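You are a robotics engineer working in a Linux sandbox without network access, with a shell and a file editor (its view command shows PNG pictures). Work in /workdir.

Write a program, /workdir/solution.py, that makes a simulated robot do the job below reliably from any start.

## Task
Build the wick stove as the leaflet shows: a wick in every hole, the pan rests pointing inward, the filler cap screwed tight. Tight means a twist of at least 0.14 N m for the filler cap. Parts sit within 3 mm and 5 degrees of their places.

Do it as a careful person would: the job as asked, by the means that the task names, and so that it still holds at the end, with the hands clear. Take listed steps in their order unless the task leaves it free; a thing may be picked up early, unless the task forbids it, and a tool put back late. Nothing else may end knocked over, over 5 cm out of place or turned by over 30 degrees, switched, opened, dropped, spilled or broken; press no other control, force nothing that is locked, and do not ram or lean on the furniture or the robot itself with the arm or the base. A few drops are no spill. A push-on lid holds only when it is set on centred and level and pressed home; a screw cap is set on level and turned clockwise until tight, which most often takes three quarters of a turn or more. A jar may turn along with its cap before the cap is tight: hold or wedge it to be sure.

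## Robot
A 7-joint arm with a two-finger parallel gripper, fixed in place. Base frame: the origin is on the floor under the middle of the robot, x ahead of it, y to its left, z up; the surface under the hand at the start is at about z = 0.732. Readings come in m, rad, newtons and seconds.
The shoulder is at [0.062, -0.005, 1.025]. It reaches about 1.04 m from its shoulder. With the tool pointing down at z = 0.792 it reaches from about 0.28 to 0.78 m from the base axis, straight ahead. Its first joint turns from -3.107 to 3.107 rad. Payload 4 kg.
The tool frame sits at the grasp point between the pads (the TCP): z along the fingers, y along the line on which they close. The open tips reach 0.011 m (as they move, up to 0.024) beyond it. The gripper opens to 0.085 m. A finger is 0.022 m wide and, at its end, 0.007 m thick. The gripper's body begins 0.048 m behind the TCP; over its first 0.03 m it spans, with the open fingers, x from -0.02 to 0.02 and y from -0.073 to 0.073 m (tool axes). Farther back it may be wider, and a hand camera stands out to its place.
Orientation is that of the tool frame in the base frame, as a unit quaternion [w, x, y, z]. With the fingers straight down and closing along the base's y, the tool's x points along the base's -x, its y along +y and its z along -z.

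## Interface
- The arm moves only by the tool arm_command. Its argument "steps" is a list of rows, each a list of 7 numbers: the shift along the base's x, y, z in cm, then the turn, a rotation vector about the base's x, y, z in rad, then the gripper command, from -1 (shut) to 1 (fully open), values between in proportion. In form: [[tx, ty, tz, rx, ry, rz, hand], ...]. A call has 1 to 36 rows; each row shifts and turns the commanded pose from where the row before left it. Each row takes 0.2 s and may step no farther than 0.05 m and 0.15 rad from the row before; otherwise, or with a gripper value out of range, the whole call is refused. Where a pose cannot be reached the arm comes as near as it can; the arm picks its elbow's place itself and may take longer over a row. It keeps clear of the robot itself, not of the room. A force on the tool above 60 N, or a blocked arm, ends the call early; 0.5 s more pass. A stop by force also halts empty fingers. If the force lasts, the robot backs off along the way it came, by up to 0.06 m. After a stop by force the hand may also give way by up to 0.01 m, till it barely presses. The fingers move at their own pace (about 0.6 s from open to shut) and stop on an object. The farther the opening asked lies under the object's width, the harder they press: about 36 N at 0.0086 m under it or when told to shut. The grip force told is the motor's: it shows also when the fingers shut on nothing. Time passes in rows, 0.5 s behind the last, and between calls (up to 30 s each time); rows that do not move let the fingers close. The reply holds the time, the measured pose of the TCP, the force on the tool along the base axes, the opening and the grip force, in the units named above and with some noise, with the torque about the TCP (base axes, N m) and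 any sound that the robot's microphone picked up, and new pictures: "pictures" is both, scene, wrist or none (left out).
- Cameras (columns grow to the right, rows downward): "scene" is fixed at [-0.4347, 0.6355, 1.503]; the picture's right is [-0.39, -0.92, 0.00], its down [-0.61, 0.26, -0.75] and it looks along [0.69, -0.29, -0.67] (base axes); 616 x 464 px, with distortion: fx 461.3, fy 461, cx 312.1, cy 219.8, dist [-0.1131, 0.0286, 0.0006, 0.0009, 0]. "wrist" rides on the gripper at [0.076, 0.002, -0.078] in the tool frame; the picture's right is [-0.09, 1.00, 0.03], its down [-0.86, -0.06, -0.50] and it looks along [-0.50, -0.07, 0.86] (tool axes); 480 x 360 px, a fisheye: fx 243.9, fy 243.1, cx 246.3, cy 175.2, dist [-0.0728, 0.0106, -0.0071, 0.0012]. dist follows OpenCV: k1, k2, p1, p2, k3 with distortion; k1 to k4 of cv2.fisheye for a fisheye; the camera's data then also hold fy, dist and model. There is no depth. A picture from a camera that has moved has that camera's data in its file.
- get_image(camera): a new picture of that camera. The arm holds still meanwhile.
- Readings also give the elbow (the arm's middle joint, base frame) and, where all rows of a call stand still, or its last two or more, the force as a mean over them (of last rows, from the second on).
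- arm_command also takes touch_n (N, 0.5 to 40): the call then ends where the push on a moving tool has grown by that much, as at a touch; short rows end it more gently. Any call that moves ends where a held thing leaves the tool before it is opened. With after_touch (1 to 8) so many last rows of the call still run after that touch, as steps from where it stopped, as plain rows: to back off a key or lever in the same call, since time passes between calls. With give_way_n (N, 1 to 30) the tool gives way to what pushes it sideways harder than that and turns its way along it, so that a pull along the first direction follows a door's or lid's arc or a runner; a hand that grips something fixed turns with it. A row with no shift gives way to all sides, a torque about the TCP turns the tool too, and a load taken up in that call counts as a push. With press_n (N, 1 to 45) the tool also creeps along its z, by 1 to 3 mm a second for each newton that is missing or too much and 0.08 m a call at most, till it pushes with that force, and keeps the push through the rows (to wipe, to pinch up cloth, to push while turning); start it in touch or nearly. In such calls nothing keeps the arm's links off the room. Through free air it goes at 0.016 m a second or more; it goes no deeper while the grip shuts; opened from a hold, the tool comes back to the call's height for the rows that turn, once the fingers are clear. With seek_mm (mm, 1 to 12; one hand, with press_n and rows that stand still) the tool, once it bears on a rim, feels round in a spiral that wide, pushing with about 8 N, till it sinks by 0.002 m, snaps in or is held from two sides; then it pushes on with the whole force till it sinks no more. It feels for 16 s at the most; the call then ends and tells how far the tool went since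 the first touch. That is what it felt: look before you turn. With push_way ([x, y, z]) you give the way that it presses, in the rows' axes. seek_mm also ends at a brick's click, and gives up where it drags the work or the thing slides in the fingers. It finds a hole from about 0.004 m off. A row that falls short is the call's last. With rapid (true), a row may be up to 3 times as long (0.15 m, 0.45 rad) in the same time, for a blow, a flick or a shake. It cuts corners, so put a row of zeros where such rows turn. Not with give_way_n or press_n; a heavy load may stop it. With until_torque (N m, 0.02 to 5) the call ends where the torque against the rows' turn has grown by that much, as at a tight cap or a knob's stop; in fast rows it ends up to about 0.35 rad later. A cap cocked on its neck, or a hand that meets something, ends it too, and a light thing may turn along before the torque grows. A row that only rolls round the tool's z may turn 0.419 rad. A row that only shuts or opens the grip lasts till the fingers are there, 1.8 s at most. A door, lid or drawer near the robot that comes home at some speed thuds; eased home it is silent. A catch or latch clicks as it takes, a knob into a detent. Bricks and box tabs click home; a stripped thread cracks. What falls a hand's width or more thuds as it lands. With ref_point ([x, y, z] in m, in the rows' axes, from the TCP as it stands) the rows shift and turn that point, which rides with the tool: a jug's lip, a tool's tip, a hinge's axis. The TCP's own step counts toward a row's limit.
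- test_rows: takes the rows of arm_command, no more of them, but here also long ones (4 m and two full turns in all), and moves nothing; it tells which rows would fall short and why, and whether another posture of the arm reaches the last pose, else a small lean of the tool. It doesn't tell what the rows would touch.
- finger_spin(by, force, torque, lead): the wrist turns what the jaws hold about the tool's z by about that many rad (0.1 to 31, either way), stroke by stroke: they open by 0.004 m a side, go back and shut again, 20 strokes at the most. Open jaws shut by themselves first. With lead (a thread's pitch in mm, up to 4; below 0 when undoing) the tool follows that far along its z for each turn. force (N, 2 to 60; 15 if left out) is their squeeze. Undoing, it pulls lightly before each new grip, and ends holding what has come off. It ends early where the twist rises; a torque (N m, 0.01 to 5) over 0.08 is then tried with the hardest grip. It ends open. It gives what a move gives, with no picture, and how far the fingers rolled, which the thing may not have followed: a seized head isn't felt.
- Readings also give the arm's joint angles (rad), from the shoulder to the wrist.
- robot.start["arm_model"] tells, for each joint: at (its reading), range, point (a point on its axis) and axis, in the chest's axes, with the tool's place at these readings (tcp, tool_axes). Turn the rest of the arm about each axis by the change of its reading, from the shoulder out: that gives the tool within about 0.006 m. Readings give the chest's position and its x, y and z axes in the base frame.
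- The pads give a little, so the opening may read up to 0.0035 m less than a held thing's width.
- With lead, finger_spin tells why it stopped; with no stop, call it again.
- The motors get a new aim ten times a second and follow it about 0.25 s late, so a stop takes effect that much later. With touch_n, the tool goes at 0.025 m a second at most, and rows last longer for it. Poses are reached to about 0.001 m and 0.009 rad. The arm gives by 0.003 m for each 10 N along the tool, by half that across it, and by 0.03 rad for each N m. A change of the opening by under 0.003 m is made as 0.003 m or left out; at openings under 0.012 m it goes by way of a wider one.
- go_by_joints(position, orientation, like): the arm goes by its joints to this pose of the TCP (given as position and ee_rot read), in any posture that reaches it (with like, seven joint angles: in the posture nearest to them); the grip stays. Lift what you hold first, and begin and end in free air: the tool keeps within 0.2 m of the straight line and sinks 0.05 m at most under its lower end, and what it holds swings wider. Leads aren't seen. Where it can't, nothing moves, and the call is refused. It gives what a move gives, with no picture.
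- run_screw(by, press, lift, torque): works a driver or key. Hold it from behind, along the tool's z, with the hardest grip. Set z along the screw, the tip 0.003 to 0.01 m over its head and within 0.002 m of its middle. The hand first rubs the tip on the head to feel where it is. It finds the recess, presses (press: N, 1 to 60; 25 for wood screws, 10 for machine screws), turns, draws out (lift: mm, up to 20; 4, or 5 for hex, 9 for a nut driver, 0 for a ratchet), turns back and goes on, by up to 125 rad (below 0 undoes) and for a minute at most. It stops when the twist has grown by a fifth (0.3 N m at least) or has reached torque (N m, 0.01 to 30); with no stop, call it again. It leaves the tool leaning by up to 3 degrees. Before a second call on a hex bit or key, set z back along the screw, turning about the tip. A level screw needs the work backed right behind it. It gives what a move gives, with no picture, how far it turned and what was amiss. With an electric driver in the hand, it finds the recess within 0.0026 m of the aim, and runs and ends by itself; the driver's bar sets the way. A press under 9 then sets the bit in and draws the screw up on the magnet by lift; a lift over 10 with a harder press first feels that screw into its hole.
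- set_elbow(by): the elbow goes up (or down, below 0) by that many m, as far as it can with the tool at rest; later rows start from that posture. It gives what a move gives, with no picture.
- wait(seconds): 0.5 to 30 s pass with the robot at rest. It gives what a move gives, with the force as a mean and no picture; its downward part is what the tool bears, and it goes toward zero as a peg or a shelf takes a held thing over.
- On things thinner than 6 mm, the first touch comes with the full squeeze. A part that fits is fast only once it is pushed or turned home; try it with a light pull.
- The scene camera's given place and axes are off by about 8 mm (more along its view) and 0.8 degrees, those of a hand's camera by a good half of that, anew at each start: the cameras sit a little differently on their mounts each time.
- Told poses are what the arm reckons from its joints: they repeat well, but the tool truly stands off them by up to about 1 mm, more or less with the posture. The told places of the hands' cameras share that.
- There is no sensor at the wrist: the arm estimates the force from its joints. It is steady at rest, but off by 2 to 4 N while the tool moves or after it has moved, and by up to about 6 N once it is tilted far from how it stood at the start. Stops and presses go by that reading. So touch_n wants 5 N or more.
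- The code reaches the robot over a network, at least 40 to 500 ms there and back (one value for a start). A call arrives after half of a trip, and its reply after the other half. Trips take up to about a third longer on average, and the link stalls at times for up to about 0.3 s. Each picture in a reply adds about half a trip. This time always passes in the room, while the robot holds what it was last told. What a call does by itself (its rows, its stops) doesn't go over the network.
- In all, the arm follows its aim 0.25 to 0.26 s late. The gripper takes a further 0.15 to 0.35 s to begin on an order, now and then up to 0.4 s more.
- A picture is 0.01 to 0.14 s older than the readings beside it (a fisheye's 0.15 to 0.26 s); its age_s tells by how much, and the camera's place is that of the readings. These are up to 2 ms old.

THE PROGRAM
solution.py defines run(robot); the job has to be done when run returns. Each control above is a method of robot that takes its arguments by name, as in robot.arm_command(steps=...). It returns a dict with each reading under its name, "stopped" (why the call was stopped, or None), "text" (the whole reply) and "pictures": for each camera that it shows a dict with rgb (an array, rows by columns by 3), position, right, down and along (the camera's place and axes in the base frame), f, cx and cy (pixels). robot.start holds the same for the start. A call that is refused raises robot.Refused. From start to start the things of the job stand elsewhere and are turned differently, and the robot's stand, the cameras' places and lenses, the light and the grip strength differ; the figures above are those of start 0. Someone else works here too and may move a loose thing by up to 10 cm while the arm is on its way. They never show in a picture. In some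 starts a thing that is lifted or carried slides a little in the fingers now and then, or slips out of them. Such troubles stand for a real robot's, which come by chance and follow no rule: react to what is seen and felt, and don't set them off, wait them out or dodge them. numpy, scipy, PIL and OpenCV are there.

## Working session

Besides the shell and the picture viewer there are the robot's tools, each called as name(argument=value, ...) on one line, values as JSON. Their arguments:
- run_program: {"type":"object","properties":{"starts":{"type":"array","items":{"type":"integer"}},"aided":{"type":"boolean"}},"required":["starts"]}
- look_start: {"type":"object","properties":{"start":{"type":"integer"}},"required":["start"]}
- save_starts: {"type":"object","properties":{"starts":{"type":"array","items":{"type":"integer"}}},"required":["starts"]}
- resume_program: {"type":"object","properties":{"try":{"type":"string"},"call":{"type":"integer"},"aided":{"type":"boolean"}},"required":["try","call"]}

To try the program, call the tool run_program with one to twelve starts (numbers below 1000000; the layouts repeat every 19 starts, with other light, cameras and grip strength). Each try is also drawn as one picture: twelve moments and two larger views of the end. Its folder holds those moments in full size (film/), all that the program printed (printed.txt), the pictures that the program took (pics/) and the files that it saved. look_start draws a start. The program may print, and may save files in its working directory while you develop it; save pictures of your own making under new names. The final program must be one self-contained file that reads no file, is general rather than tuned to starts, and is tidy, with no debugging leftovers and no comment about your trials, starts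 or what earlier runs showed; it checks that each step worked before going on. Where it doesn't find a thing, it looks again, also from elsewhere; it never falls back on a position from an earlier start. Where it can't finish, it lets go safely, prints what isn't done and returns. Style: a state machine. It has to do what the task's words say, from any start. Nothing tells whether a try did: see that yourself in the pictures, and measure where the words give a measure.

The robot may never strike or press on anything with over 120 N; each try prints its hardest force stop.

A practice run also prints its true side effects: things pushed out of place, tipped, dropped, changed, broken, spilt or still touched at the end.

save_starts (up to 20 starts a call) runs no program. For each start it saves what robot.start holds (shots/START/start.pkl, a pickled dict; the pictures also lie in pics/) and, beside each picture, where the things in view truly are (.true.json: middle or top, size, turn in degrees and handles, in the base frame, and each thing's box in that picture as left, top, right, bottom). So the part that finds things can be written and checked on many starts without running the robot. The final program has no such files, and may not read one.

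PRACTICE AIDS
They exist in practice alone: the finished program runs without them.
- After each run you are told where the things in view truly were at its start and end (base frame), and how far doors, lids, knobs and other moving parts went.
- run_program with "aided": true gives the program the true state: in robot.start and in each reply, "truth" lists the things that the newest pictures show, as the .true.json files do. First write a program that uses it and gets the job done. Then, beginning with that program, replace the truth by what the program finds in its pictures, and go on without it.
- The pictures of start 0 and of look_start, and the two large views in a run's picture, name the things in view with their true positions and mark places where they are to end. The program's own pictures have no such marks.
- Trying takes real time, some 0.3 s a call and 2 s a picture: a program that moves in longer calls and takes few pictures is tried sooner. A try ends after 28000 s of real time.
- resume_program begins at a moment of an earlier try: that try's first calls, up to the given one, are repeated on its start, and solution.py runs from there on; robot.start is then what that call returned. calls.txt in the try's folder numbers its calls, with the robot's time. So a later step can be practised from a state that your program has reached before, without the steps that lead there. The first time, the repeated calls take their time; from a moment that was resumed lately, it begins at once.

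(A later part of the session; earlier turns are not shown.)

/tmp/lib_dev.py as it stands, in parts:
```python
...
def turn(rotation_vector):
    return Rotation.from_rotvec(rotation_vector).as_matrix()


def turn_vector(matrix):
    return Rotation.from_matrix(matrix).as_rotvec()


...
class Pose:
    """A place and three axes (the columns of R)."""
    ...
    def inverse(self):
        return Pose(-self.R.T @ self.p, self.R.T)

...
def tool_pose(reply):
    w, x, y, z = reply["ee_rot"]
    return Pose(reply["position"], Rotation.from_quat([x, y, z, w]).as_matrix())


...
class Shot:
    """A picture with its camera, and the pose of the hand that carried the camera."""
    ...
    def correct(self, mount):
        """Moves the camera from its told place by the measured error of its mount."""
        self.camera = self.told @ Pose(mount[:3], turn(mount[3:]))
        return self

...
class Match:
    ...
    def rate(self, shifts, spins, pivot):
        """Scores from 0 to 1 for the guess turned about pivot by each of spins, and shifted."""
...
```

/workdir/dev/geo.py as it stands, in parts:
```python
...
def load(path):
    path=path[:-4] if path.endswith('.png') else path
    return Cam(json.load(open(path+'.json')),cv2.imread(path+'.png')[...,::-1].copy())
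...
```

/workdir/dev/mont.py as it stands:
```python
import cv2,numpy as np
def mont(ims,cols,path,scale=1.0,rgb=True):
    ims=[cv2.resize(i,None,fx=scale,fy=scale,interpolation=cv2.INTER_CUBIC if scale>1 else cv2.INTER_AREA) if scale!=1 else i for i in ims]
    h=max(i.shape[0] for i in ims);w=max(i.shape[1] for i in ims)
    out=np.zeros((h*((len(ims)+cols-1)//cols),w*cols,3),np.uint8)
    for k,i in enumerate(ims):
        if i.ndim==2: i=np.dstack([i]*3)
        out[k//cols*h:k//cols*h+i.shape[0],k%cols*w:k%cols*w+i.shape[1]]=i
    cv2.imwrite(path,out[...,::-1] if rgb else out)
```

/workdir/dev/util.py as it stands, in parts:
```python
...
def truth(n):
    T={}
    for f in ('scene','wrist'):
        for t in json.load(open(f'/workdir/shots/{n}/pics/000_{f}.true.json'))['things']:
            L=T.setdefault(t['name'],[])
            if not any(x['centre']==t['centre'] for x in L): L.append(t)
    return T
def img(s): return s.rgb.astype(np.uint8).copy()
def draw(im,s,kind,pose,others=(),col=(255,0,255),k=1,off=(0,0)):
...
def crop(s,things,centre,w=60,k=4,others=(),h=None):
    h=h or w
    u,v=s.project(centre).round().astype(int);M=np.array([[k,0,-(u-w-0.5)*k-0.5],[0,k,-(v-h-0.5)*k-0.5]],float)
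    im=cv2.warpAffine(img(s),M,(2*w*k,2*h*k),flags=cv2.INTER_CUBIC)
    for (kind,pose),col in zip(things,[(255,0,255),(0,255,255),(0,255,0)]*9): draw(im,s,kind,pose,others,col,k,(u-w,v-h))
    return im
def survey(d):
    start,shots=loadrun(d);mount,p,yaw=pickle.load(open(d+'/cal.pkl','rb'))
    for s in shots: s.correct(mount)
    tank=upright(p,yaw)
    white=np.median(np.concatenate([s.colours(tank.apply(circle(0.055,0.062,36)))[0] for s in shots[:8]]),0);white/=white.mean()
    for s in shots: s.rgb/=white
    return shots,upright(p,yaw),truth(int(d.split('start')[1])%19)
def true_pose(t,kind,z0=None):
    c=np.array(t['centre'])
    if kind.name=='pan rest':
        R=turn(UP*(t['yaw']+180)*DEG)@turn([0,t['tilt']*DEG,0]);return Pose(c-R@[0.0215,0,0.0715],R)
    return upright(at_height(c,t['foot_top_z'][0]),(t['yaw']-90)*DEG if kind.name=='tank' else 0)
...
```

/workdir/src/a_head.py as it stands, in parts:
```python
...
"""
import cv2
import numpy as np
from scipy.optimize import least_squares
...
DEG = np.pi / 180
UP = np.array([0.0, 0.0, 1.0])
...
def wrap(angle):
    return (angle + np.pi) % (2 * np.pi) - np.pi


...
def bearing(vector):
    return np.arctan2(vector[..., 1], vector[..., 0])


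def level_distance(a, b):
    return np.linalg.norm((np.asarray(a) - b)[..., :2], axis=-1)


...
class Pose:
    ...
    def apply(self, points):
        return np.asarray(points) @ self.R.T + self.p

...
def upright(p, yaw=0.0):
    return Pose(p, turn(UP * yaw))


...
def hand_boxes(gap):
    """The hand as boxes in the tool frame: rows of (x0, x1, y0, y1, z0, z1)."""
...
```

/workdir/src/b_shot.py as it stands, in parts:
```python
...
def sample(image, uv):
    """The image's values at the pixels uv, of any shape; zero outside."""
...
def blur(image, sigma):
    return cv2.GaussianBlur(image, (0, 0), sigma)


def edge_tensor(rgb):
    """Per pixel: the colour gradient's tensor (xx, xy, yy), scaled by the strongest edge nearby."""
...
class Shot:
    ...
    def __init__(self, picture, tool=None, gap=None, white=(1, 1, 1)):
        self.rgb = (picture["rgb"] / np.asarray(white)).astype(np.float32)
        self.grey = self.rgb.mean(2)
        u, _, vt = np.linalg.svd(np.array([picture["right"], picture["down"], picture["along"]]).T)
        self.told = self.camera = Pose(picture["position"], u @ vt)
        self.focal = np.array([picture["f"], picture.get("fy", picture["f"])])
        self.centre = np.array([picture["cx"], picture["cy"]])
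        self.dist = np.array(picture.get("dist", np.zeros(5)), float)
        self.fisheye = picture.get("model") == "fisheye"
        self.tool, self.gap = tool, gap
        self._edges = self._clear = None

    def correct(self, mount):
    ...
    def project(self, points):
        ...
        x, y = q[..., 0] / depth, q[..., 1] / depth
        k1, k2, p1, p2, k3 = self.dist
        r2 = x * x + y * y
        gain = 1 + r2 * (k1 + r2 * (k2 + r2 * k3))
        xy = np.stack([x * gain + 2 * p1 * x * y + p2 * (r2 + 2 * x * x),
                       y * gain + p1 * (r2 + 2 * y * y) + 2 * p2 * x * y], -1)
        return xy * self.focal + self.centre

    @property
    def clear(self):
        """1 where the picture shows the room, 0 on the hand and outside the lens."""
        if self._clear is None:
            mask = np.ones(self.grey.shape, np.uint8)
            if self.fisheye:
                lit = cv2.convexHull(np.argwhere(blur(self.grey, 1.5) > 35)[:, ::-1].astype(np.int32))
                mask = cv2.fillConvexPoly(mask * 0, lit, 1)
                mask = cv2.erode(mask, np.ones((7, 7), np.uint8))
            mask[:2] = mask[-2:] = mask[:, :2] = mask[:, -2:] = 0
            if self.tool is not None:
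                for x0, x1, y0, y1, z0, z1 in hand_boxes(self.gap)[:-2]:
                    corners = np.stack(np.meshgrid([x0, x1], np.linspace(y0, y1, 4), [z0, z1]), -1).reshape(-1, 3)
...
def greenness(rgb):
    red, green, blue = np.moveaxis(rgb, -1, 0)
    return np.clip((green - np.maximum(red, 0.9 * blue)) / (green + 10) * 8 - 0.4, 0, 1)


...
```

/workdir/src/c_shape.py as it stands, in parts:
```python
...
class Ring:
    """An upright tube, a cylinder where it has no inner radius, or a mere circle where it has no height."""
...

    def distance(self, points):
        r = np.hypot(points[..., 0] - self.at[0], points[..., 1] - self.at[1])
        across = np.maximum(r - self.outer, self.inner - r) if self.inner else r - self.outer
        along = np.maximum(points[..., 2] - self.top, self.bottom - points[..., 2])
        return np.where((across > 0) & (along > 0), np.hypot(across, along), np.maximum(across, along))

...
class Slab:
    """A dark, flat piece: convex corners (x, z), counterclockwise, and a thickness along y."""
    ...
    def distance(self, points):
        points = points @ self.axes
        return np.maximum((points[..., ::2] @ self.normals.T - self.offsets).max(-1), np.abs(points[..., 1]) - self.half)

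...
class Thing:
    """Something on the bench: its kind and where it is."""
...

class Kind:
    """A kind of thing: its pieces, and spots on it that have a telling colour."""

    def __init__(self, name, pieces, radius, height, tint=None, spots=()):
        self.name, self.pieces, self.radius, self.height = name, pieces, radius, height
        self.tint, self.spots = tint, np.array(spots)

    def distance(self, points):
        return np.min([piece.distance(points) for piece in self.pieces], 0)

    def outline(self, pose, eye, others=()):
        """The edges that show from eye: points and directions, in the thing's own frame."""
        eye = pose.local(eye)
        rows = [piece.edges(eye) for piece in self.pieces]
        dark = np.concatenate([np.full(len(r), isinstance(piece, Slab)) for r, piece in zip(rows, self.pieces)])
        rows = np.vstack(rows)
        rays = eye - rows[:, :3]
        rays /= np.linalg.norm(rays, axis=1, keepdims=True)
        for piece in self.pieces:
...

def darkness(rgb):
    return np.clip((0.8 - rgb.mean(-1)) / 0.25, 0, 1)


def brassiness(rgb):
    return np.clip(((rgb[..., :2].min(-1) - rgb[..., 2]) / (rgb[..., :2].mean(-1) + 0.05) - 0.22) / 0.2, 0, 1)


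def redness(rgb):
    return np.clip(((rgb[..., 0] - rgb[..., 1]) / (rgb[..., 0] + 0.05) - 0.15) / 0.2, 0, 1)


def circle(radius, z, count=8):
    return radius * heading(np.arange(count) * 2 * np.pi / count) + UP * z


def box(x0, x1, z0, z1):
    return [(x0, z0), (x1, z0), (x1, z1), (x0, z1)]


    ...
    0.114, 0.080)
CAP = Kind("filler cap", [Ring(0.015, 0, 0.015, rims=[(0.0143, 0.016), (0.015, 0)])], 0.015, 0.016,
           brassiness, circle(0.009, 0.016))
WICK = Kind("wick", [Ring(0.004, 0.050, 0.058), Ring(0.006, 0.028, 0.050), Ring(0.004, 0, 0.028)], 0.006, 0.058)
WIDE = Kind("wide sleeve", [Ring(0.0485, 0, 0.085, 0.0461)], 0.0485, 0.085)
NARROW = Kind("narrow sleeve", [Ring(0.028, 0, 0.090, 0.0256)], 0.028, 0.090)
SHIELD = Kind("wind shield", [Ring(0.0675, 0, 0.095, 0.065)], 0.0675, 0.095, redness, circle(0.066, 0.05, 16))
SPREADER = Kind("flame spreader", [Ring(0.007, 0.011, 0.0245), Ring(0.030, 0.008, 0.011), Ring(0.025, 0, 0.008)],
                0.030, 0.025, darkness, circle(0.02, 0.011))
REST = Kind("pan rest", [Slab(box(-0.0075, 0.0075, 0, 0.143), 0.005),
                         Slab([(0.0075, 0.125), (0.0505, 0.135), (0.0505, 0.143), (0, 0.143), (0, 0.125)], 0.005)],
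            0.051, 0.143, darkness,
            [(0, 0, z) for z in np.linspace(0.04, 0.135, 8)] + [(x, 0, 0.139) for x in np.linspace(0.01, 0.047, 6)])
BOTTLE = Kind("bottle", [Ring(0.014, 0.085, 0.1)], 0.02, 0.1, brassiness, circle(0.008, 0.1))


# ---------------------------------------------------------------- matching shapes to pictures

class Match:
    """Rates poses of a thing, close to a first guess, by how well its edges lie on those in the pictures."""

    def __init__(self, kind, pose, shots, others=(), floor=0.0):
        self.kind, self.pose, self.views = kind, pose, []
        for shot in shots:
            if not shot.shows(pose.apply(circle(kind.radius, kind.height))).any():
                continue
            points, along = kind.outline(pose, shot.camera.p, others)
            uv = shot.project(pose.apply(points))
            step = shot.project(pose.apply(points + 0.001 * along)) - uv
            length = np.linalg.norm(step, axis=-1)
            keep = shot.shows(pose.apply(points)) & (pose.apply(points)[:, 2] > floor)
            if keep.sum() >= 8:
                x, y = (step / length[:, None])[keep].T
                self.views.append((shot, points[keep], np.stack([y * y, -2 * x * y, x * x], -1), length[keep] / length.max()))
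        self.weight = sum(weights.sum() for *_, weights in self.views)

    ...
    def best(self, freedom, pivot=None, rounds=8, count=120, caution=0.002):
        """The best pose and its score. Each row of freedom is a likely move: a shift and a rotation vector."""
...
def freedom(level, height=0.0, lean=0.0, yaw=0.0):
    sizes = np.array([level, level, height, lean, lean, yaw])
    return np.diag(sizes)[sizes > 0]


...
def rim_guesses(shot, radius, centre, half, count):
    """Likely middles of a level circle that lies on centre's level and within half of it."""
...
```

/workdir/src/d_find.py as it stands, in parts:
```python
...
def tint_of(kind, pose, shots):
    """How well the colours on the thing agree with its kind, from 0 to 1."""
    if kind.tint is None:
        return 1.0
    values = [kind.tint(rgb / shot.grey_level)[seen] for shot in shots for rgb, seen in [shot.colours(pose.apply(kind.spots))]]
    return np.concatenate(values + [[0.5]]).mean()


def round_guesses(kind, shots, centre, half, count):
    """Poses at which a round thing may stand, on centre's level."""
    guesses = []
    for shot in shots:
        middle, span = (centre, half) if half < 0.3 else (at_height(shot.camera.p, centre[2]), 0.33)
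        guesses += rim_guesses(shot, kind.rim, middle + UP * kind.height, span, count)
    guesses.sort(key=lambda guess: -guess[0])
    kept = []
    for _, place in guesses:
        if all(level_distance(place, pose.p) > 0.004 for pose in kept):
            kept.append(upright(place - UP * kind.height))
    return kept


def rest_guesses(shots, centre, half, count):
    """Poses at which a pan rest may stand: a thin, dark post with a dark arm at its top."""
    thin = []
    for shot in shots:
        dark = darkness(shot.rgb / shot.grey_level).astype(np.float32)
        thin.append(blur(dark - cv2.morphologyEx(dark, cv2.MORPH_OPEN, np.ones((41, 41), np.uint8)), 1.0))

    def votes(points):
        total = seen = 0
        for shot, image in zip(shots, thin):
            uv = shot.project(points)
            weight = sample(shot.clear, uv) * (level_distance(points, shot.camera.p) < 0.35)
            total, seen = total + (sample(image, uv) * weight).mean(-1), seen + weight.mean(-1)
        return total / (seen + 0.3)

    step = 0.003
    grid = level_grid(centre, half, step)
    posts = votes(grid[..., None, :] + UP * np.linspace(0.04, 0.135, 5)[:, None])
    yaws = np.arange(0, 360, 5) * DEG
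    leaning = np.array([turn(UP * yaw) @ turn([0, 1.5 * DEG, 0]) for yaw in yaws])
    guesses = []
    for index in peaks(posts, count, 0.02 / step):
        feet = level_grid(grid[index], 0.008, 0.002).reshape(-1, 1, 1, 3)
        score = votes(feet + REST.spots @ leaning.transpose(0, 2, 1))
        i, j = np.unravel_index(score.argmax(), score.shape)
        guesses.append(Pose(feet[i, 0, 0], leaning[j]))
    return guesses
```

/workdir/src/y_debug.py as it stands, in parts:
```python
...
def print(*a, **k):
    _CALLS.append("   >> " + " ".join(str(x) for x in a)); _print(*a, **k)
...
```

View /workdir/pics/a.png

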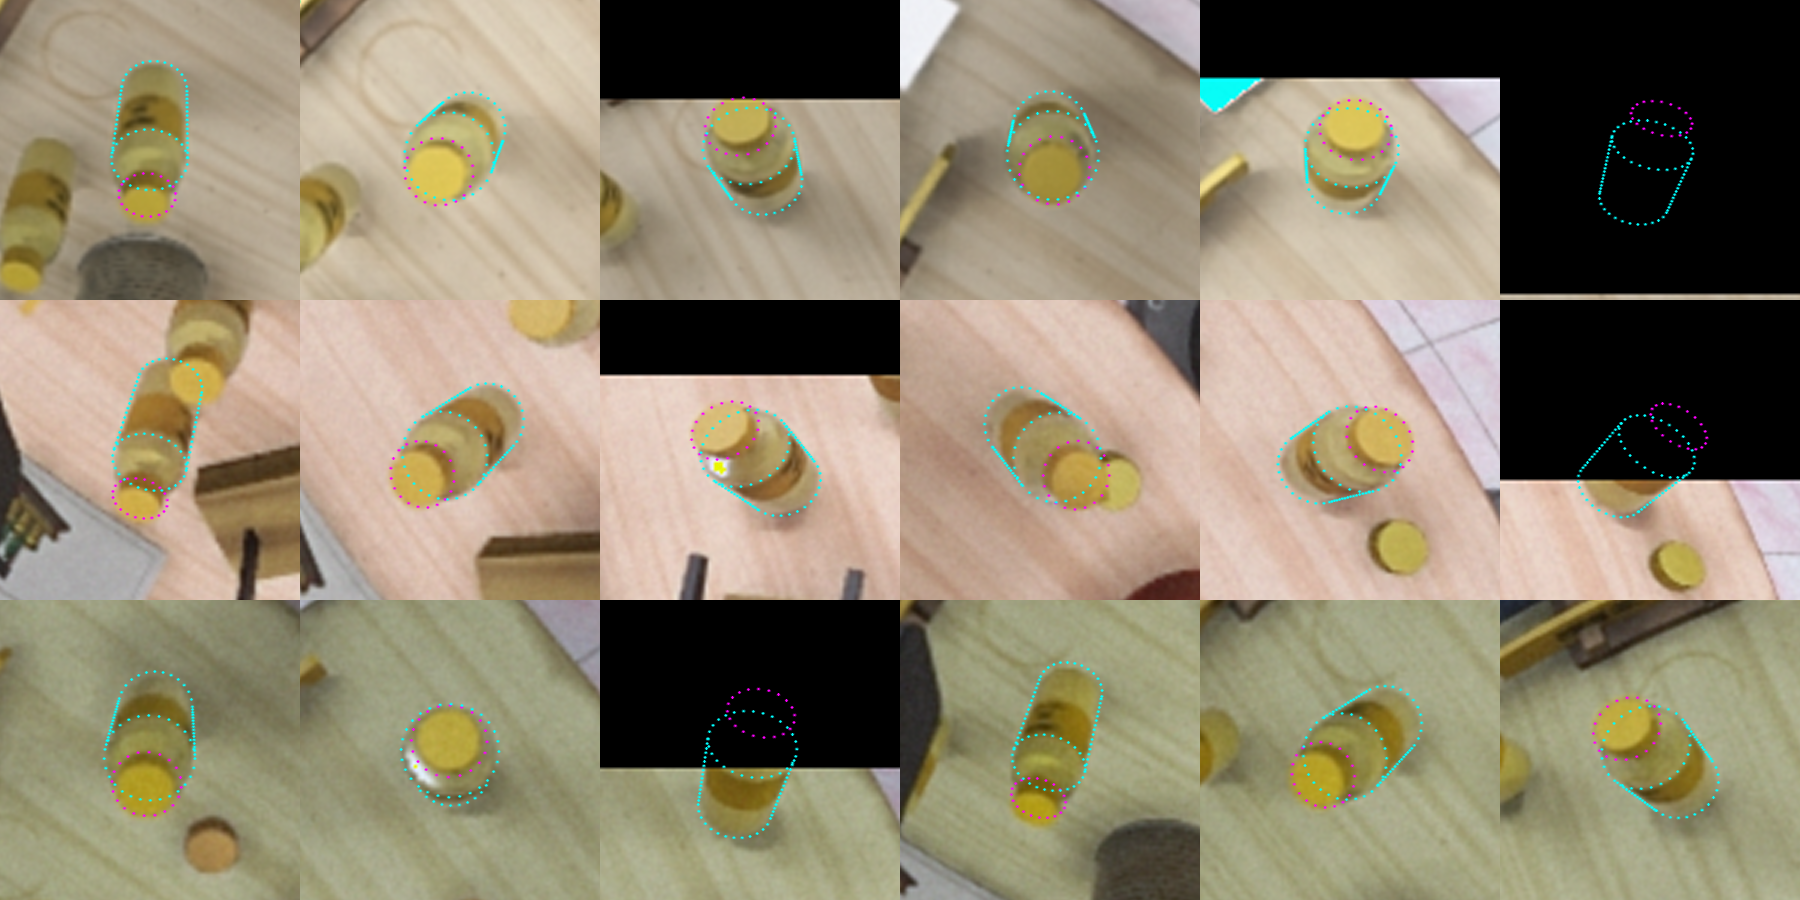

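```bash
cd /workdir; python3 - <<'E'
s=open('src/c_shape.py').read()
a=s.index('class Kind:');b=s.index('    def distance(self, points):\n        return np.min([piece')
s=s[:a]+'''class Kind:
    """A kind of thing: its pieces, the rim (radius, height) that gives it away, and spots of a telling colour.

    Where it waits in a rack, foot is the height of its lower end and rack that of the rack's top.
    """

    def __init__(self, name, pieces, radius, height, rim=None, tint=None, spots=(), foot=0.0, rack=0.0):
        self.name, self.pieces, self.radius, self.height, self.rim = name, pieces, radius, height, rim
        self.tint, self.spots, self.foot, self.rack = tint, np.array(spots), foot, rack

'''+s[b:]
a=s.index('def darkness');b=s.index('def circle')
s=s[:a]+'''def darkness(rgb):
    return np.clip((0.8 - rgb.mean(-1)) / 0.25, 0, 1) * (1 - greenness(100 * rgb))


def brassiness(rgb):
    return np.clip((0.72 - rgb[..., 2] / (rgb[..., :2].mean(-1) + 0.02)) / 0.2, 0, 1) * (rgb[..., 0] > 0.85 * rgb[..., 1])


def redness(rgb):
    return np.clip(((rgb[..., 0] - rgb[..., 1]) / (rgb[..., 0] + 0.05) - 0.15) / 0.2, 0, 1)


'''+s[b:]
a=s.index('CAP = Kind(');b=s.index('# ---------------------------------------------------------------- matching')
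s=s[:a]+'''CAP = Kind("filler cap", [Ring(0.015, 0, 0.015, rims=[(0.0143, 0.016), (0.015, 0)])],
           0.015, 0.016, (0.0143, 0.016), brassiness, circle(0.009, 0.016))
WICK = Kind("wick", [Ring(0.004, 0.050, 0.058), Ring(0.006, 0.028, 0.050), Ring(0.004, 0, 0.028)],
            0.006, 0.058, (0.004, 0.058), brassiness, circle(0.004, 0.036, 6), foot=0.006, rack=0.034)
WIDE = Kind("wide sleeve", [Ring(0.0485, 0, 0.085, 0.0461)], 0.0485, 0.085, (0.047, 0.085))
NARROW = Kind("narrow sleeve", [Ring(0.028, 0, 0.090, 0.0256)], 0.028, 0.090, (0.0265, 0.090))
SHIELD = Kind("wind shield", [Ring(0.0675, 0, 0.095, 0.065)],
              0.0675, 0.095, (0.0665, 0.095), redness, circle(0.066, 0.05, 16))
SPREADER = Kind("flame spreader", [Ring(0.007, 0.011, 0.0245), Ring(0.030, 0.008, 0.011), Ring(0.025, 0, 0.008)],
                0.030, 0.025, (0.030, 0.011), darkness, circle(0.02, 0.011))
REST = Kind("pan rest", [Slab(box(-0.0075, 0.0075, 0, 0.143), 0.005),
                         Slab([(0.0075, 0.125), (0.0505, 0.135), (0.0505, 0.143), (0, 0.143), (0, 0.125)], 0.005)],
            0.051, 0.143, None, darkness,
            [(0, 0, z) for z in np.linspace(0.04, 0.135, 8)] + [(x, 0, 0.139) for x in np.linspace(0.01, 0.047, 6)],
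            foot=0.0045, rack=0.031)
BOTTLE = Kind("bottle", [Ring(0.012, 0.085, 0.109, rims=[(0.012, 0.109)]), Ring(0.0195, 0, 0.085, rims=[(0.0195, 0)])],
              0.02, 0.109, (0.012, 0.109), brassiness, circle(0.007, 0.109))


'''+s[b:]
s=s.replace("self.kind, self.pose, self.views = kind, pose, []","self.kind, self.pose, self.views, self.share = kind, pose, [], 0.0")
s=s.replace("""                x, y = (step / length[:, None])[keep].T
""","""                self.share += keep.sum() / (pose.apply(points)[:, 2] > floor).sum()
                x, y = (step / length[:, None])[keep].T
""")
open('src/c_shape.py','w').write(s)

s=open('src/d_find.py').read()
s=s.replace("rim_guesses(shot, kind.rim, middle + UP * kind.height, span, count)","rim_guesses(shot, kind.rim[0], middle + UP * kind.rim[1], span, count)").replace("upright(place - UP * kind.height)","upright(place - UP * kind.rim[1])")
s=s.replace("np.ones((41, 41), np.uint8)","np.ones((31, 31), np.uint8)")
s=s.replace('''        total = seen = 0
''','''        total = seen = 0
''').replace('''            total, seen = total + (sample(image, uv) * weight).mean(-1), seen + weight.mean(-1)
        return total / (seen + 0.3)''','''            misses = ((1 - sample(image, uv)) * weight).mean(-1)
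            total, seen = total + weight.mean(-1) - 2 * misses, seen + weight.mean(-1)
        return total / (seen + 1)''')
s+='''

def find(kind, shots, centre, half, count, others=()):
    """Things of this kind that stand within half of centre, a point on the bench: (rating, thing), the best first."""
    base, floor = centre + UP * kind.foot, centre[2] + kind.rack - 0.001
    if kind is REST:
        guesses, free = rest_guesses(shots, base, half, 4 * count), freedom(0.0015, 0, 0.01, 0.05)
    else:
        guesses, free = round_guesses(kind, shots, base, half, count), freedom(0.0015)
    found = []
    for guess in guesses:
        near = [shot for shot in shots if level_distance(shot.camera.p, guess.p) < 0.3]
        match = Match(kind, guess, near, others, floor)
        if match.views:
            pose, score = match.best(free, rounds=5, count=64)
            trust = match.share / (match.share + 0.4) * (1 + 0.4 / len(shots))
            found.append((score * trust * (0.6 + 0.4 * tint_of(kind, pose, near)), Thing(kind, pose)))
    kept = []
    for rating, thing in sorted(found, key=lambda pair: -pair[0]):
        if all(level_distance(thing.pose.p, other.pose.p) > min(2 * kind.radius, 0.03) for _, other in kept):
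            kept.append((rating, thing))
    return kept
'''
open('src/d_find.py','w').write(s)
s=open('src/b_shot.py').read()
s=s.replace('''    @property
    def grey_level(self):''','''    @cached_property
    def grey_level(self):''')
s=s.replace('''    @property
    def edges(self):
        if self._edges is None:
            self._edges = edge_tensor(self.rgb) * self.clear[..., None]
        return self._edges''','''    @cached_property
    def edges(self):
        return edge_tensor(self.rgb) * self.clear[..., None]''')
a=s.index('    @property\n    def clear');b=s.index('    @cached_property\n    def grey_level')
s=s[:a]+'''    @cached_property
    def clear(self):
        """1 where the picture shows the room, 0 on the hand and outside the lens."""
        mask = np.ones(self.grey.shape, np.uint8)
        if self.fisheye:
            lit = cv2.convexHull(np.argwhere(blur(self.grey, 1.5) > 35)[:, ::-1].astype(np.int32))
            mask = cv2.erode(cv2.fillConvexPoly(mask * 0, lit, 1), np.ones((7, 7), np.uint8))
        mask[:2] = mask[-2:] = mask[:, :2] = mask[:, -2:] = 0
        if self.tool is not None:
            for x0, x1, y0, y1, z0, z1 in hand_boxes(self.gap)[:-2]:
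                corners = np.stack(np.meshgrid([x0, x1], np.linspace(y0, y1, 4), [z0, z1]), -1).reshape(-1, 3)
                outline = cv2.convexHull(self.project(self.tool.apply(corners)).round().astype(np.int32))
                cv2.fillConvexPoly(mask, outline, 0)
        return cv2.erode(mask, np.ones((3, 3), np.uint8)).astype(np.float32)

'''+s[b:]
s=s.replace("        self._edges = self._clear = None\n","")
open('src/b_shot.py','w').write(s)
s=open('src/a_head.py').read()
s=s.replace('import cv2\n','from functools import cached_property\n\nimport cv2\n')
open('src/a_head.py','w').write(s)
s=open('dev/util.py').read()
s=s.replace("def img(s): return s.rgb.astype(np.uint8).copy()","def img(s): return np.clip(s.rgb,0,255).astype(np.uint8)")
open('dev/util.py','w').write(s)
E
cat > dev/t7.py <<'E'
from util import *
for d in sorted(glob.glob('runs/00[89]*'))[int(sys.argv[1])::int(sys.argv[2])]:
    shots,tank,T=survey(d);sv=shots[8:];z0=tank.p[2];out=d[9:]
    for nm,kind,cnt,n in [('wind shield',SHIELD,2,2),('wide flame sleeve',WIDE,3,2),('narrow flame sleeve',NARROW,3,2),('flame spreader',SPREADER,3,2),('filler cap',CAP,4,2),('b',BOTTLE,4,4),('stove wick',WICK,10,9),('pan rest',REST,6,4)]:
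        R=find(kind,sv,tank.p,0.55,cnt)
        def star(t): return '*' if min([level_distance(true_pose(x,kind).p,t.pose.p) for x in T.get(nm,[])]+[9])<0.005 else ''
        out+=f" |{kind.name[:2]} "+' '.join(f"{star(t)}{r*100:.0f}" for r,t in R[:n])
        if kind is CAP: p=R[0][1].pose.p-[0.06,0,0];out+=f" ({np.hypot(*p[:2]):.2f},{wrap(bearing(p)-bearing(tank.p-[0.06,0,0]))/DEG:.0f})"
    print(out)
E
export OMP_NUM_THREADS=1; python3 dev/t7.py 0 2 > /tmp/a.txt & python3 dev/t7.py 1 2 > /tmp/b.txt; wait; cat /tmp/a.txt /tmp/b.txt
```

```text
start15 |wi *56 13 |wi *52 24 |na *43 26 |fl *58 36 |fi 57 27 (0.62,-17) |bo 52 50 47 19 |wi *44 *43 *41 *41 *40 *38 *38 *32 22 |pa *62 *61 *55 31
start4 |wi *50 14 |wi *54 27 |na *51 25 |fl *59 25 |fi 51 31 (0.48,-13) |bo 51 48 46 14 |wi *44 *41 *40 *39 *39 *38 *35 *35 22 |pa *62 *62 *57 30
start0 |wi *49 13 |wi *49 24 |na *46 25 |fl *55 33 |fi 57 24 (0.43,-41) |bo 43 43 40 17 |wi *38 *38 *37 *36 *36 *36 *34 *33 23 |pa *59 *55 *53 33
start11 |wi *50 13 |wi *54 25 |na *44 26 |fl *61 20 |fi 51 28 (0.36,-9) |bo 43 42 37 15 |wi *37 *36 *36 *35 *34 *34 *33 *29 21 |pa *61 *58 *55 25
start16 |wi *51 13 |wi *54 25 |na *48 24 |fl *59 35 |fi 51 27 (0.58,-40) |bo 47 44 42 15 |wi *41 *40 *40 *38 *37 *35 *32 18 18 |pa *66 *66 *61 36
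start5 |wi *52 12 |wi *52 25 |na *48 26 |fl *54 21 |fi 50 25 (0.46,29) |bo 45 42 41 14 |wi *41 *40 *39 *39 *37 *37 *36 *36 20 |pa *64 *63 *60 27
start2 |wi *53 12 |wi *54 28 |na *53 27 |fl *60 40 |fi 58 24 (0.48,16) |bo 48 44 44 15 |wi *44 *42 *41 *40 *40 *38 *36 *32 25 |pa *67 *63 *63 25
start7 |wi *58 12 |wi *52 27 |na *48 23 |fl *48 30 |fi 50 21 (0.45,-50) |bo 44 42 39 13 |wi *46 *46 *46 *45 *43 *42 *39 *39 20 |pa *65 27 25 24
start1 |wi *54 12 |wi *54 25 |na *40 23 |fl *54 23 |fi 59 29 (0.45,8) |bo 47 45 43 14 |wi *43 *42 *40 *40 *37 *36 *36 *35 22 |pa *62 32 32 27
start12 |wi *49 13 |wi *55 28 |na *48 26 |fl *62 33 |fi 45 26 (0.29,5) |bo 45 44 43 18 |wi *45 *44 *44 *43 *43 *41 *41 *39 20 |pa *62 37 31 28
start3 |wi *50 13 |wi *53 27 |na *50 24 |fl *59 41 |fi 57 30 (0.55,-43) |bo 44 43 41 16 |wi *40 *39 *39 *38 *38 *37 *36 *35 25 |pa *61 *59 30 28
start9 |wi *54 13 |wi *48 26 |na *45 26 |fl *43 34 |fi 50 26 (0.48,-1) |bo 42 40 38 15 |wi *41 *39 *38 *38 *37 *36 *35 20 19 |pa *71 *68 *64 26
```

```bash
cd /workdir; cat > dev/t9.py <<'E'
from util import *
ims=[]
for d in ['runs/008_start7','runs/009_start1','runs/009_start12']:
    shots,tank,T=survey(d);sv=shots[8:];z0=tank.p[2]
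    G=rest_guesses(sv,tank.p+UP*0.0045,0.55,24)
    for t in T['pan rest']:
        tp=true_pose(t,REST);e=[level_distance(g.p,tp.p) for g in G];i=int(np.argmin(e));print(d,i,round(e[i]*1000),round(wrap(G[i].yaw-tp.yaw)/DEG), round(Match(REST,tp,sv[:4],(),z0+0.03).best(freedom(0.0015,0,0.01,0.05))[1],2))
    for s in sv[:4]: ims.append(crop(s,[(REST,g) for g in G if level_distance(g.p,tp.p)<0.15],true_pose(T['pan rest'][1],REST).apply(UP*0.09),110,2))
mont(ims,4,'pics/a.png')
E
python3 dev/t9.py
```

```text
runs/008_start7 7 2 -2 0.74
runs/008_start7 7 56 -2 0.66
runs/008_start7 7 111 -2 0.63
runs/009_start1 0 2 -2 0.66
runs/009_start1 0 56 -2 0.65
runs/009_start1 0 111 -2 0.64
runs/009_start12 0 1 -1 0.68
runs/009_start12 0 56 -1 0.66
runs/009_start12 0 111 -1 0.66
```

View /workdir/pics/a.png

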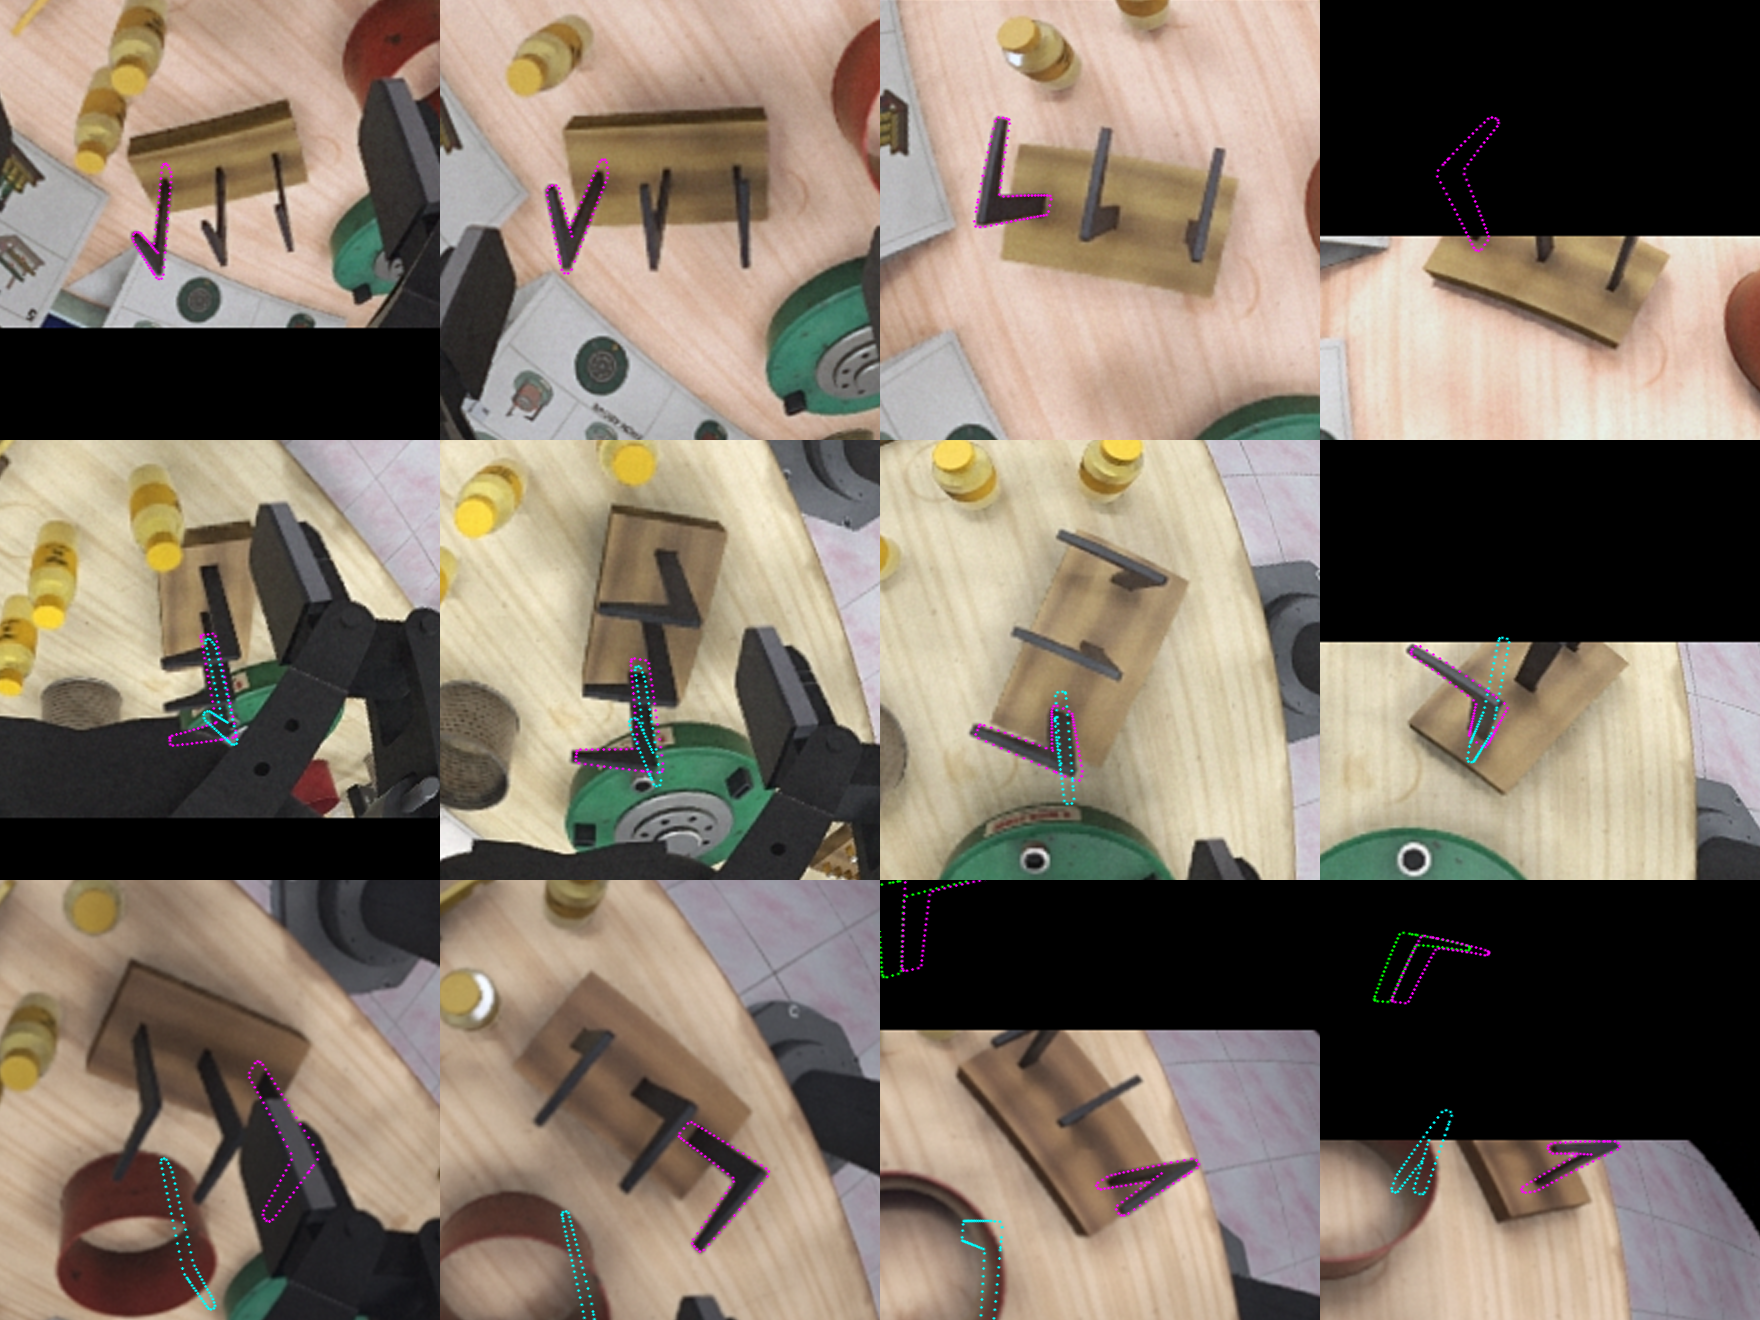

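```bash
cd /workdir; python3 - <<'E'
s=open('src/d_find.py').read()
a=s.index("    thin = []\n");b=s.index("    def votes(points):")
s=s[:a]+'''    thin = []
    for shot in shots:
        light = np.log(blur(shot.rgb.max(2), 0.7) + 5)
        darker = cv2.morphologyEx(light, cv2.MORPH_BLACKHAT, np.ones((31, 31), np.uint8))
        thin.append(blur(np.clip(darker / 0.3 - 0.4, 0, 1) * darkness(shot.rgb / shot.grey_level), 1.0))

'''+s[b:]
open('src/d_find.py','w').write(s)
E
sed -i "s/for nm,kind,cnt,n in \[\(.*\)\]:/for nm,kind,cnt,n in [\1][int(sys.argv[3]):]:/" dev/t7.py
export OMP_NUM_THREADS=1; python3 dev/t7.py 0 2 7 > /tmp/a.txt & python3 dev/t7.py 1 2 7 > /tmp/b.txt; wait; cat /tmp/a.txt /tmp/b.txt
```

```text
start15 |pa *62 *61 *55 27
start4 |pa *62 *62 *57 31
start0 |pa *59 *55 *53 33
start11 |pa *61 *58 *55 28
start16 |pa *67 *66 *60 36
start5 |pa *64 *63 *60 28
start2 |pa *67 *65 *63 25
start7 |pa *65 *58 *56 27
start1 |pa *62 *61 *58 32
start12 |pa *62 *61 *60 37
start3 |pa *62 *61 *60 29
start9 |pa *71 *68 *64 26
```

```bash
cd /workdir; cat > dev/t10.py <<'E'
from util import *
log=pickle.load(open('runs/007_start0/log.pkl','rb'))
log=log[1] if len(log)==2 else log
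print([(i,r.get('tag'),r['finger_gap'],r['position']) for i,r in enumerate(log) if r.get('pictures',{}).get('wrist')])
E
python3 dev/t10.py
```

```text
[(0, 'pre', 0.0281, [0.2187, 0.4776, 0.8315]), (1, 'lift', 0.0119, [0.2192, 0.4769, 0.8522]), (2, 'over', 0.0119, [0.4327, 0.4438, 0.8711]), (3, 'touch', 0.0119, [0.4326, 0.4437, 0.8382]), (4, 'up', 0.0224, [0.4328, 0.444, 0.8785]), (5, 'pre', 0.0284, [0.1954, 0.5087, 0.8327]), (6, 'lift', 0.0116, [0.1953, 0.5093, 0.8522]), (7, 'over', 0.0116, [0.4104, 0.4592, 0.8706]), (8, 'touch', 0.0116, [0.4104, 0.4597, 0.8384]), (9, 'up', 0.0224, [0.411, 0.4593, 0.8786]), (10, 'pre', 0.0184, [0.6972, 0.3368, 0.883]), (11, 'grip', 0.0035, [0.7119, 0.3311, 0.8265]), (12, 'lift', 0.0035, [0.7082, 0.3297, 0.8648]), (13, 'over', 0.0035, [0.4182, 0.4675, 0.9172]), (14, 'touch', 0.0035, [0.4183, 0.468, 0.8742]), (15, 'up', 0.0181, [0.4185, 0.4676, 0.9345]), (16, 'pre', 0.0683, [-0.0328, 0.5683, 0.8714]), (17, 'grip', 0.0559, [-0.0318, 0.5681, 0.8329]), (18, 'lift', 0.0559, [-0.0318, 0.5683, 1.0221]), (19, 'over', 0.0556, [0.402, 0.4237, 0.9376]), (20, 'touch', 0.0556, [0.4025, 0.4241, 0.8976]), (21, 'up', 0.068, [0.4021, 0.4235, 0.9585]), (22, 'pre', 0.0348, [0.3183, 0.2, 0.8104]), (23, 'grip', 0.0, [0.3183, 0.2006, 0.7703]), (24, 'lift', 0.0, [0.3182, 0.2002, 0.9599]), (25, 'over', 0.0, [0.4029, 0.4239, 0.957]), (26, 'touch', 0.0, [0.4028, 0.4243, 0.9173]), (27, 'up', 0.0348, [0.4023, 0.4238, 0.9775]), (28, 'pre', 0.0159, [0.2284, 0.6001, 0.8693]), (29, 'grip', 0.0032, [0.2282, 0.5997, 0.8293]), (30, 'lift', 0.0032, [0.2281, 0.5994, 1.0187]), (31, 'over', 0.0032, [0.3798, 0.3618, 0.9142]), (32, 'touch', 0.0032, [0.38, 0.3623, 0.9118]), (33, 'up', 0.0159, [0.3802, 0.3619, 0.9722])]
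```

```bash
cd /workdir; cat > dev/t10.py <<'E'
from util import *
log=pickle.load(open('runs/007_start0/log.pkl','rb'))
log=log[1] if len(log)==2 else log
mount,tp,ty=pickle.load(open('runs/009_start0/cal.pkl','rb'))
S=[Shot(r['pictures']['wrist'],tool_pose(r),r['finger_gap']).correct(mount) for r in log]
T=truth(0);ims=[]
def infree(tool,dx,dy,dz,rx,ry,rz):
    F=np.diag([dx,dy,dz,rx,ry,rz]);F=F[F.sum(1)>0];return np.hstack([F[:,:3]@tool.R.T,F[:,3:]@tool.R.T])
for kind,p0,g,idx in [(WICK,upright([0.219,0.477,0.738]),Pose([0.219,0.477,0.802],S[1].tool.R),(1,2)),(WIDE,upright([0.702,0.289,0.732]),S[11].tool,(11,12,13)),(NARROW,upright([-0.032,0.568,0.732]),S[17].tool,(17,18,19)),(SHIELD,upright([0.251,0.662,0.732]),S[29].tool,(29,30,31))]:
    held=g.inverse()@p0
    for i in idx:
        s=S[i];p=s.tool@held
        m=Match(kind,p,[s]);q,sc=m.best(infree(s.tool,0.002,0.001,0.002,0.01,0.02,0),pivot=s.tool.apply([0,0,0.015]),rounds=14,count=160)
        d=s.tool.R.T@(q.p-p.p)*1000;dt=s.tool.R.T@(q.apply(UP*kind.height)-p.apply(UP*kind.height))*1000
        print(kind.name,i,round(sc,2),'foot',d.round(1),'top',dt.round(1),(s.tool.R.T@turn_vector(q.R@p.R.T)/DEG).round(1))
        if i!=idx[0] or kind is WICK: ims.append(crop(s,[(kind,q)],q.apply(UP*kind.height*0.6),*( (50,4) if kind is WICK else (100,2) if kind is NARROW else (200,1))))
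mont(ims,4,'pics/a.png')
E
python3 dev/t10.py
```

```text
wick 1 0.43 foot [-2.5  0.2  3.3] top [-2.4 -0.6  3.3] [-0.7 -0.  -0. ]
wick 2 0.45 foot [-2.1 -0.4  3.5] top [-2.7  0.2  3.5] [0.6 0.6 0. ]
wide sleeve 11 0.46 foot [ 4.4 -2.4 -1.8] top [ 3.7 -1.  -1.7] [1.  0.5 0. ]
wide sleeve 12 0.55 foot [ 4.2 -2.7 -1.4] top [ 3.6 -1.6 -1.4] [ 0.8  0.3 -0. ]
wide sleeve 13 0.32 foot [-1.2  1.2  0. ] top [6.4 0.8 0.3] [-0.3 -5.1  0. ]
narrow sleeve 17 0.5 foot [-2.8 -0.8  0.2] top [-0.2  0.1  0.3] [ 0.6 -1.7 -0. ]
narrow sleeve 18 0.48 foot [-0.1 -0.  -0.5] top [ 0.4 -0.3 -0.5] [-0.2 -0.3  0. ]
narrow sleeve 19 0.56 foot [-5.4 -0.4  1.8] top [-0.4 -0.3  2. ] [ 0.1 -3.2  0. ]
wind shield 29 0.56 foot [-1.8 -1.3  0.9] top [-0.3 -0.1  0.9] [ 0.7 -0.9 -0. ]
wind shield 30 0.6 foot [ 0.  -0.   1.9] top [0.8 0.6 1.9] [ 0.4 -0.4  0. ]
wind shield 31 0.56 foot [ 2.4 -0.9  1.3] top [0.1 0.  1.3] [ 0.6  1.4 -0. ]
```

View /workdir/pics/a.png

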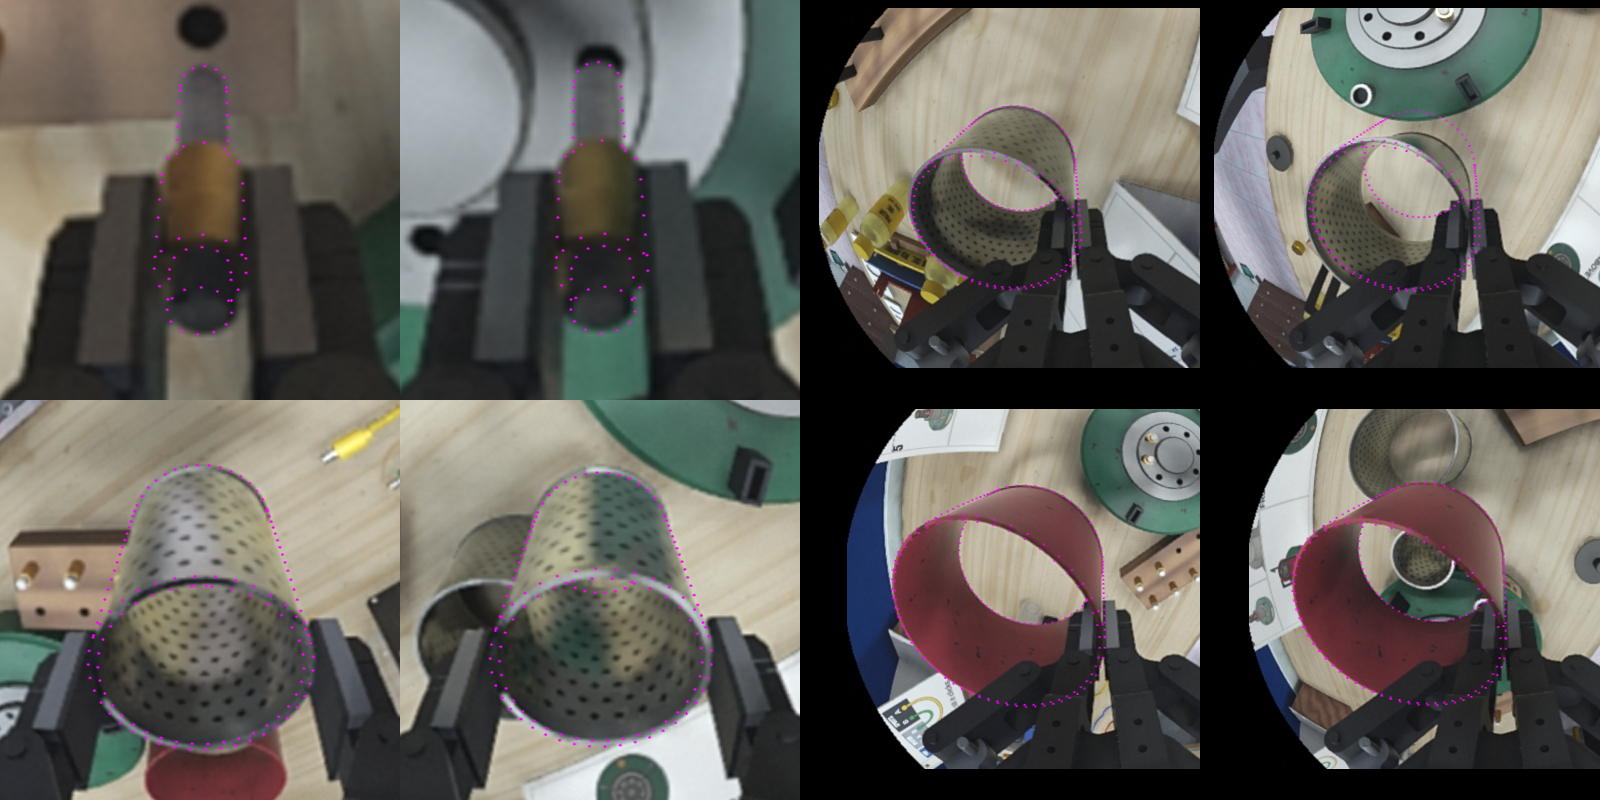

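```bash
cd /workdir; cat > dev/t11.py <<'E'
exec(open('dev/t10.py').read().split('for kind,p0')[0])
for kind,p0,g,idx in [(NARROW,upright([-0.032,0.568,0.732]),S[17].tool,(17,18,19)),(SHIELD,upright([0.251,0.662,0.732]),S[29].tool,(29,30,31))]:
    held=g.inverse()@p0
    for i in idx:
        s=S[i];p=s.tool@held;m=Match(kind,p,[s])
        A=np.arange(-5,5.1,0.5);Z=np.arange(-3,4.1,0.5)
        aa,zz=np.meshgrid(A,Z)
        sc=m.rate(zz.reshape(-1,1)*0.001*s.tool.R[:,2],turn(aa.reshape(-1,1)*DEG*s.tool.R[:,1]),s.tool.apply([0,0,0.01])).reshape(aa.shape)
        print(i,'by angle',(sc.max(0)*100).round().astype(int),'z',Z[np.unravel_index(sc.argmax(),sc.shape)[0]])
        if kind is NARROW: ims.append(crop(s,[(kind,p)],p.apply(UP*kind.height*0.6),85,3))
for i in (17,18,19):
    s=S[i];s2=Shot.__new__(Shot);s2.__dict__.update(s.__dict__);s2.rgb=np.dstack([np.sqrt(s.edges[...,0]+s.edges[...,2])*300]*3)
    p=s.tool@S[17].tool.inverse()@upright([-0.032,0.568,0.732])
    ims.append(crop(s2,[],p.apply(UP*0.09*0.6),85,3))
mont(ims,3,'pics/a.png')
E
python3 dev/t11.py
```

```text
17 by angle [40 39 40 42 44 46 48 48 46 46 46 45 42 40 37 35 34 35 35 35 35] z 0.0
18 by angle [38 38 39 41 42 45 46 45 44 46 46 43 39 35 34 33 32 32 31 29 27] z 0.0
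19 by angle [44 47 51 54 53 50 49 49 47 44 41 38 35 33 32 33 34 35 35 36 35] z 1.5
29 by angle [32 32 33 34 37 41 46 50 51 49 45 39 36 35 36 37 37 35 32 30 29] z 0.0
30 by angle [37 38 38 40 41 43 46 50 52 50 47 50 47 42 39 37 35 32 30 28 26] z 3.5
31 by angle [28 29 29 30 32 33 35 37 40 44 47 50 51 48 43 41 39 37 35 32 31] z 1.5
```

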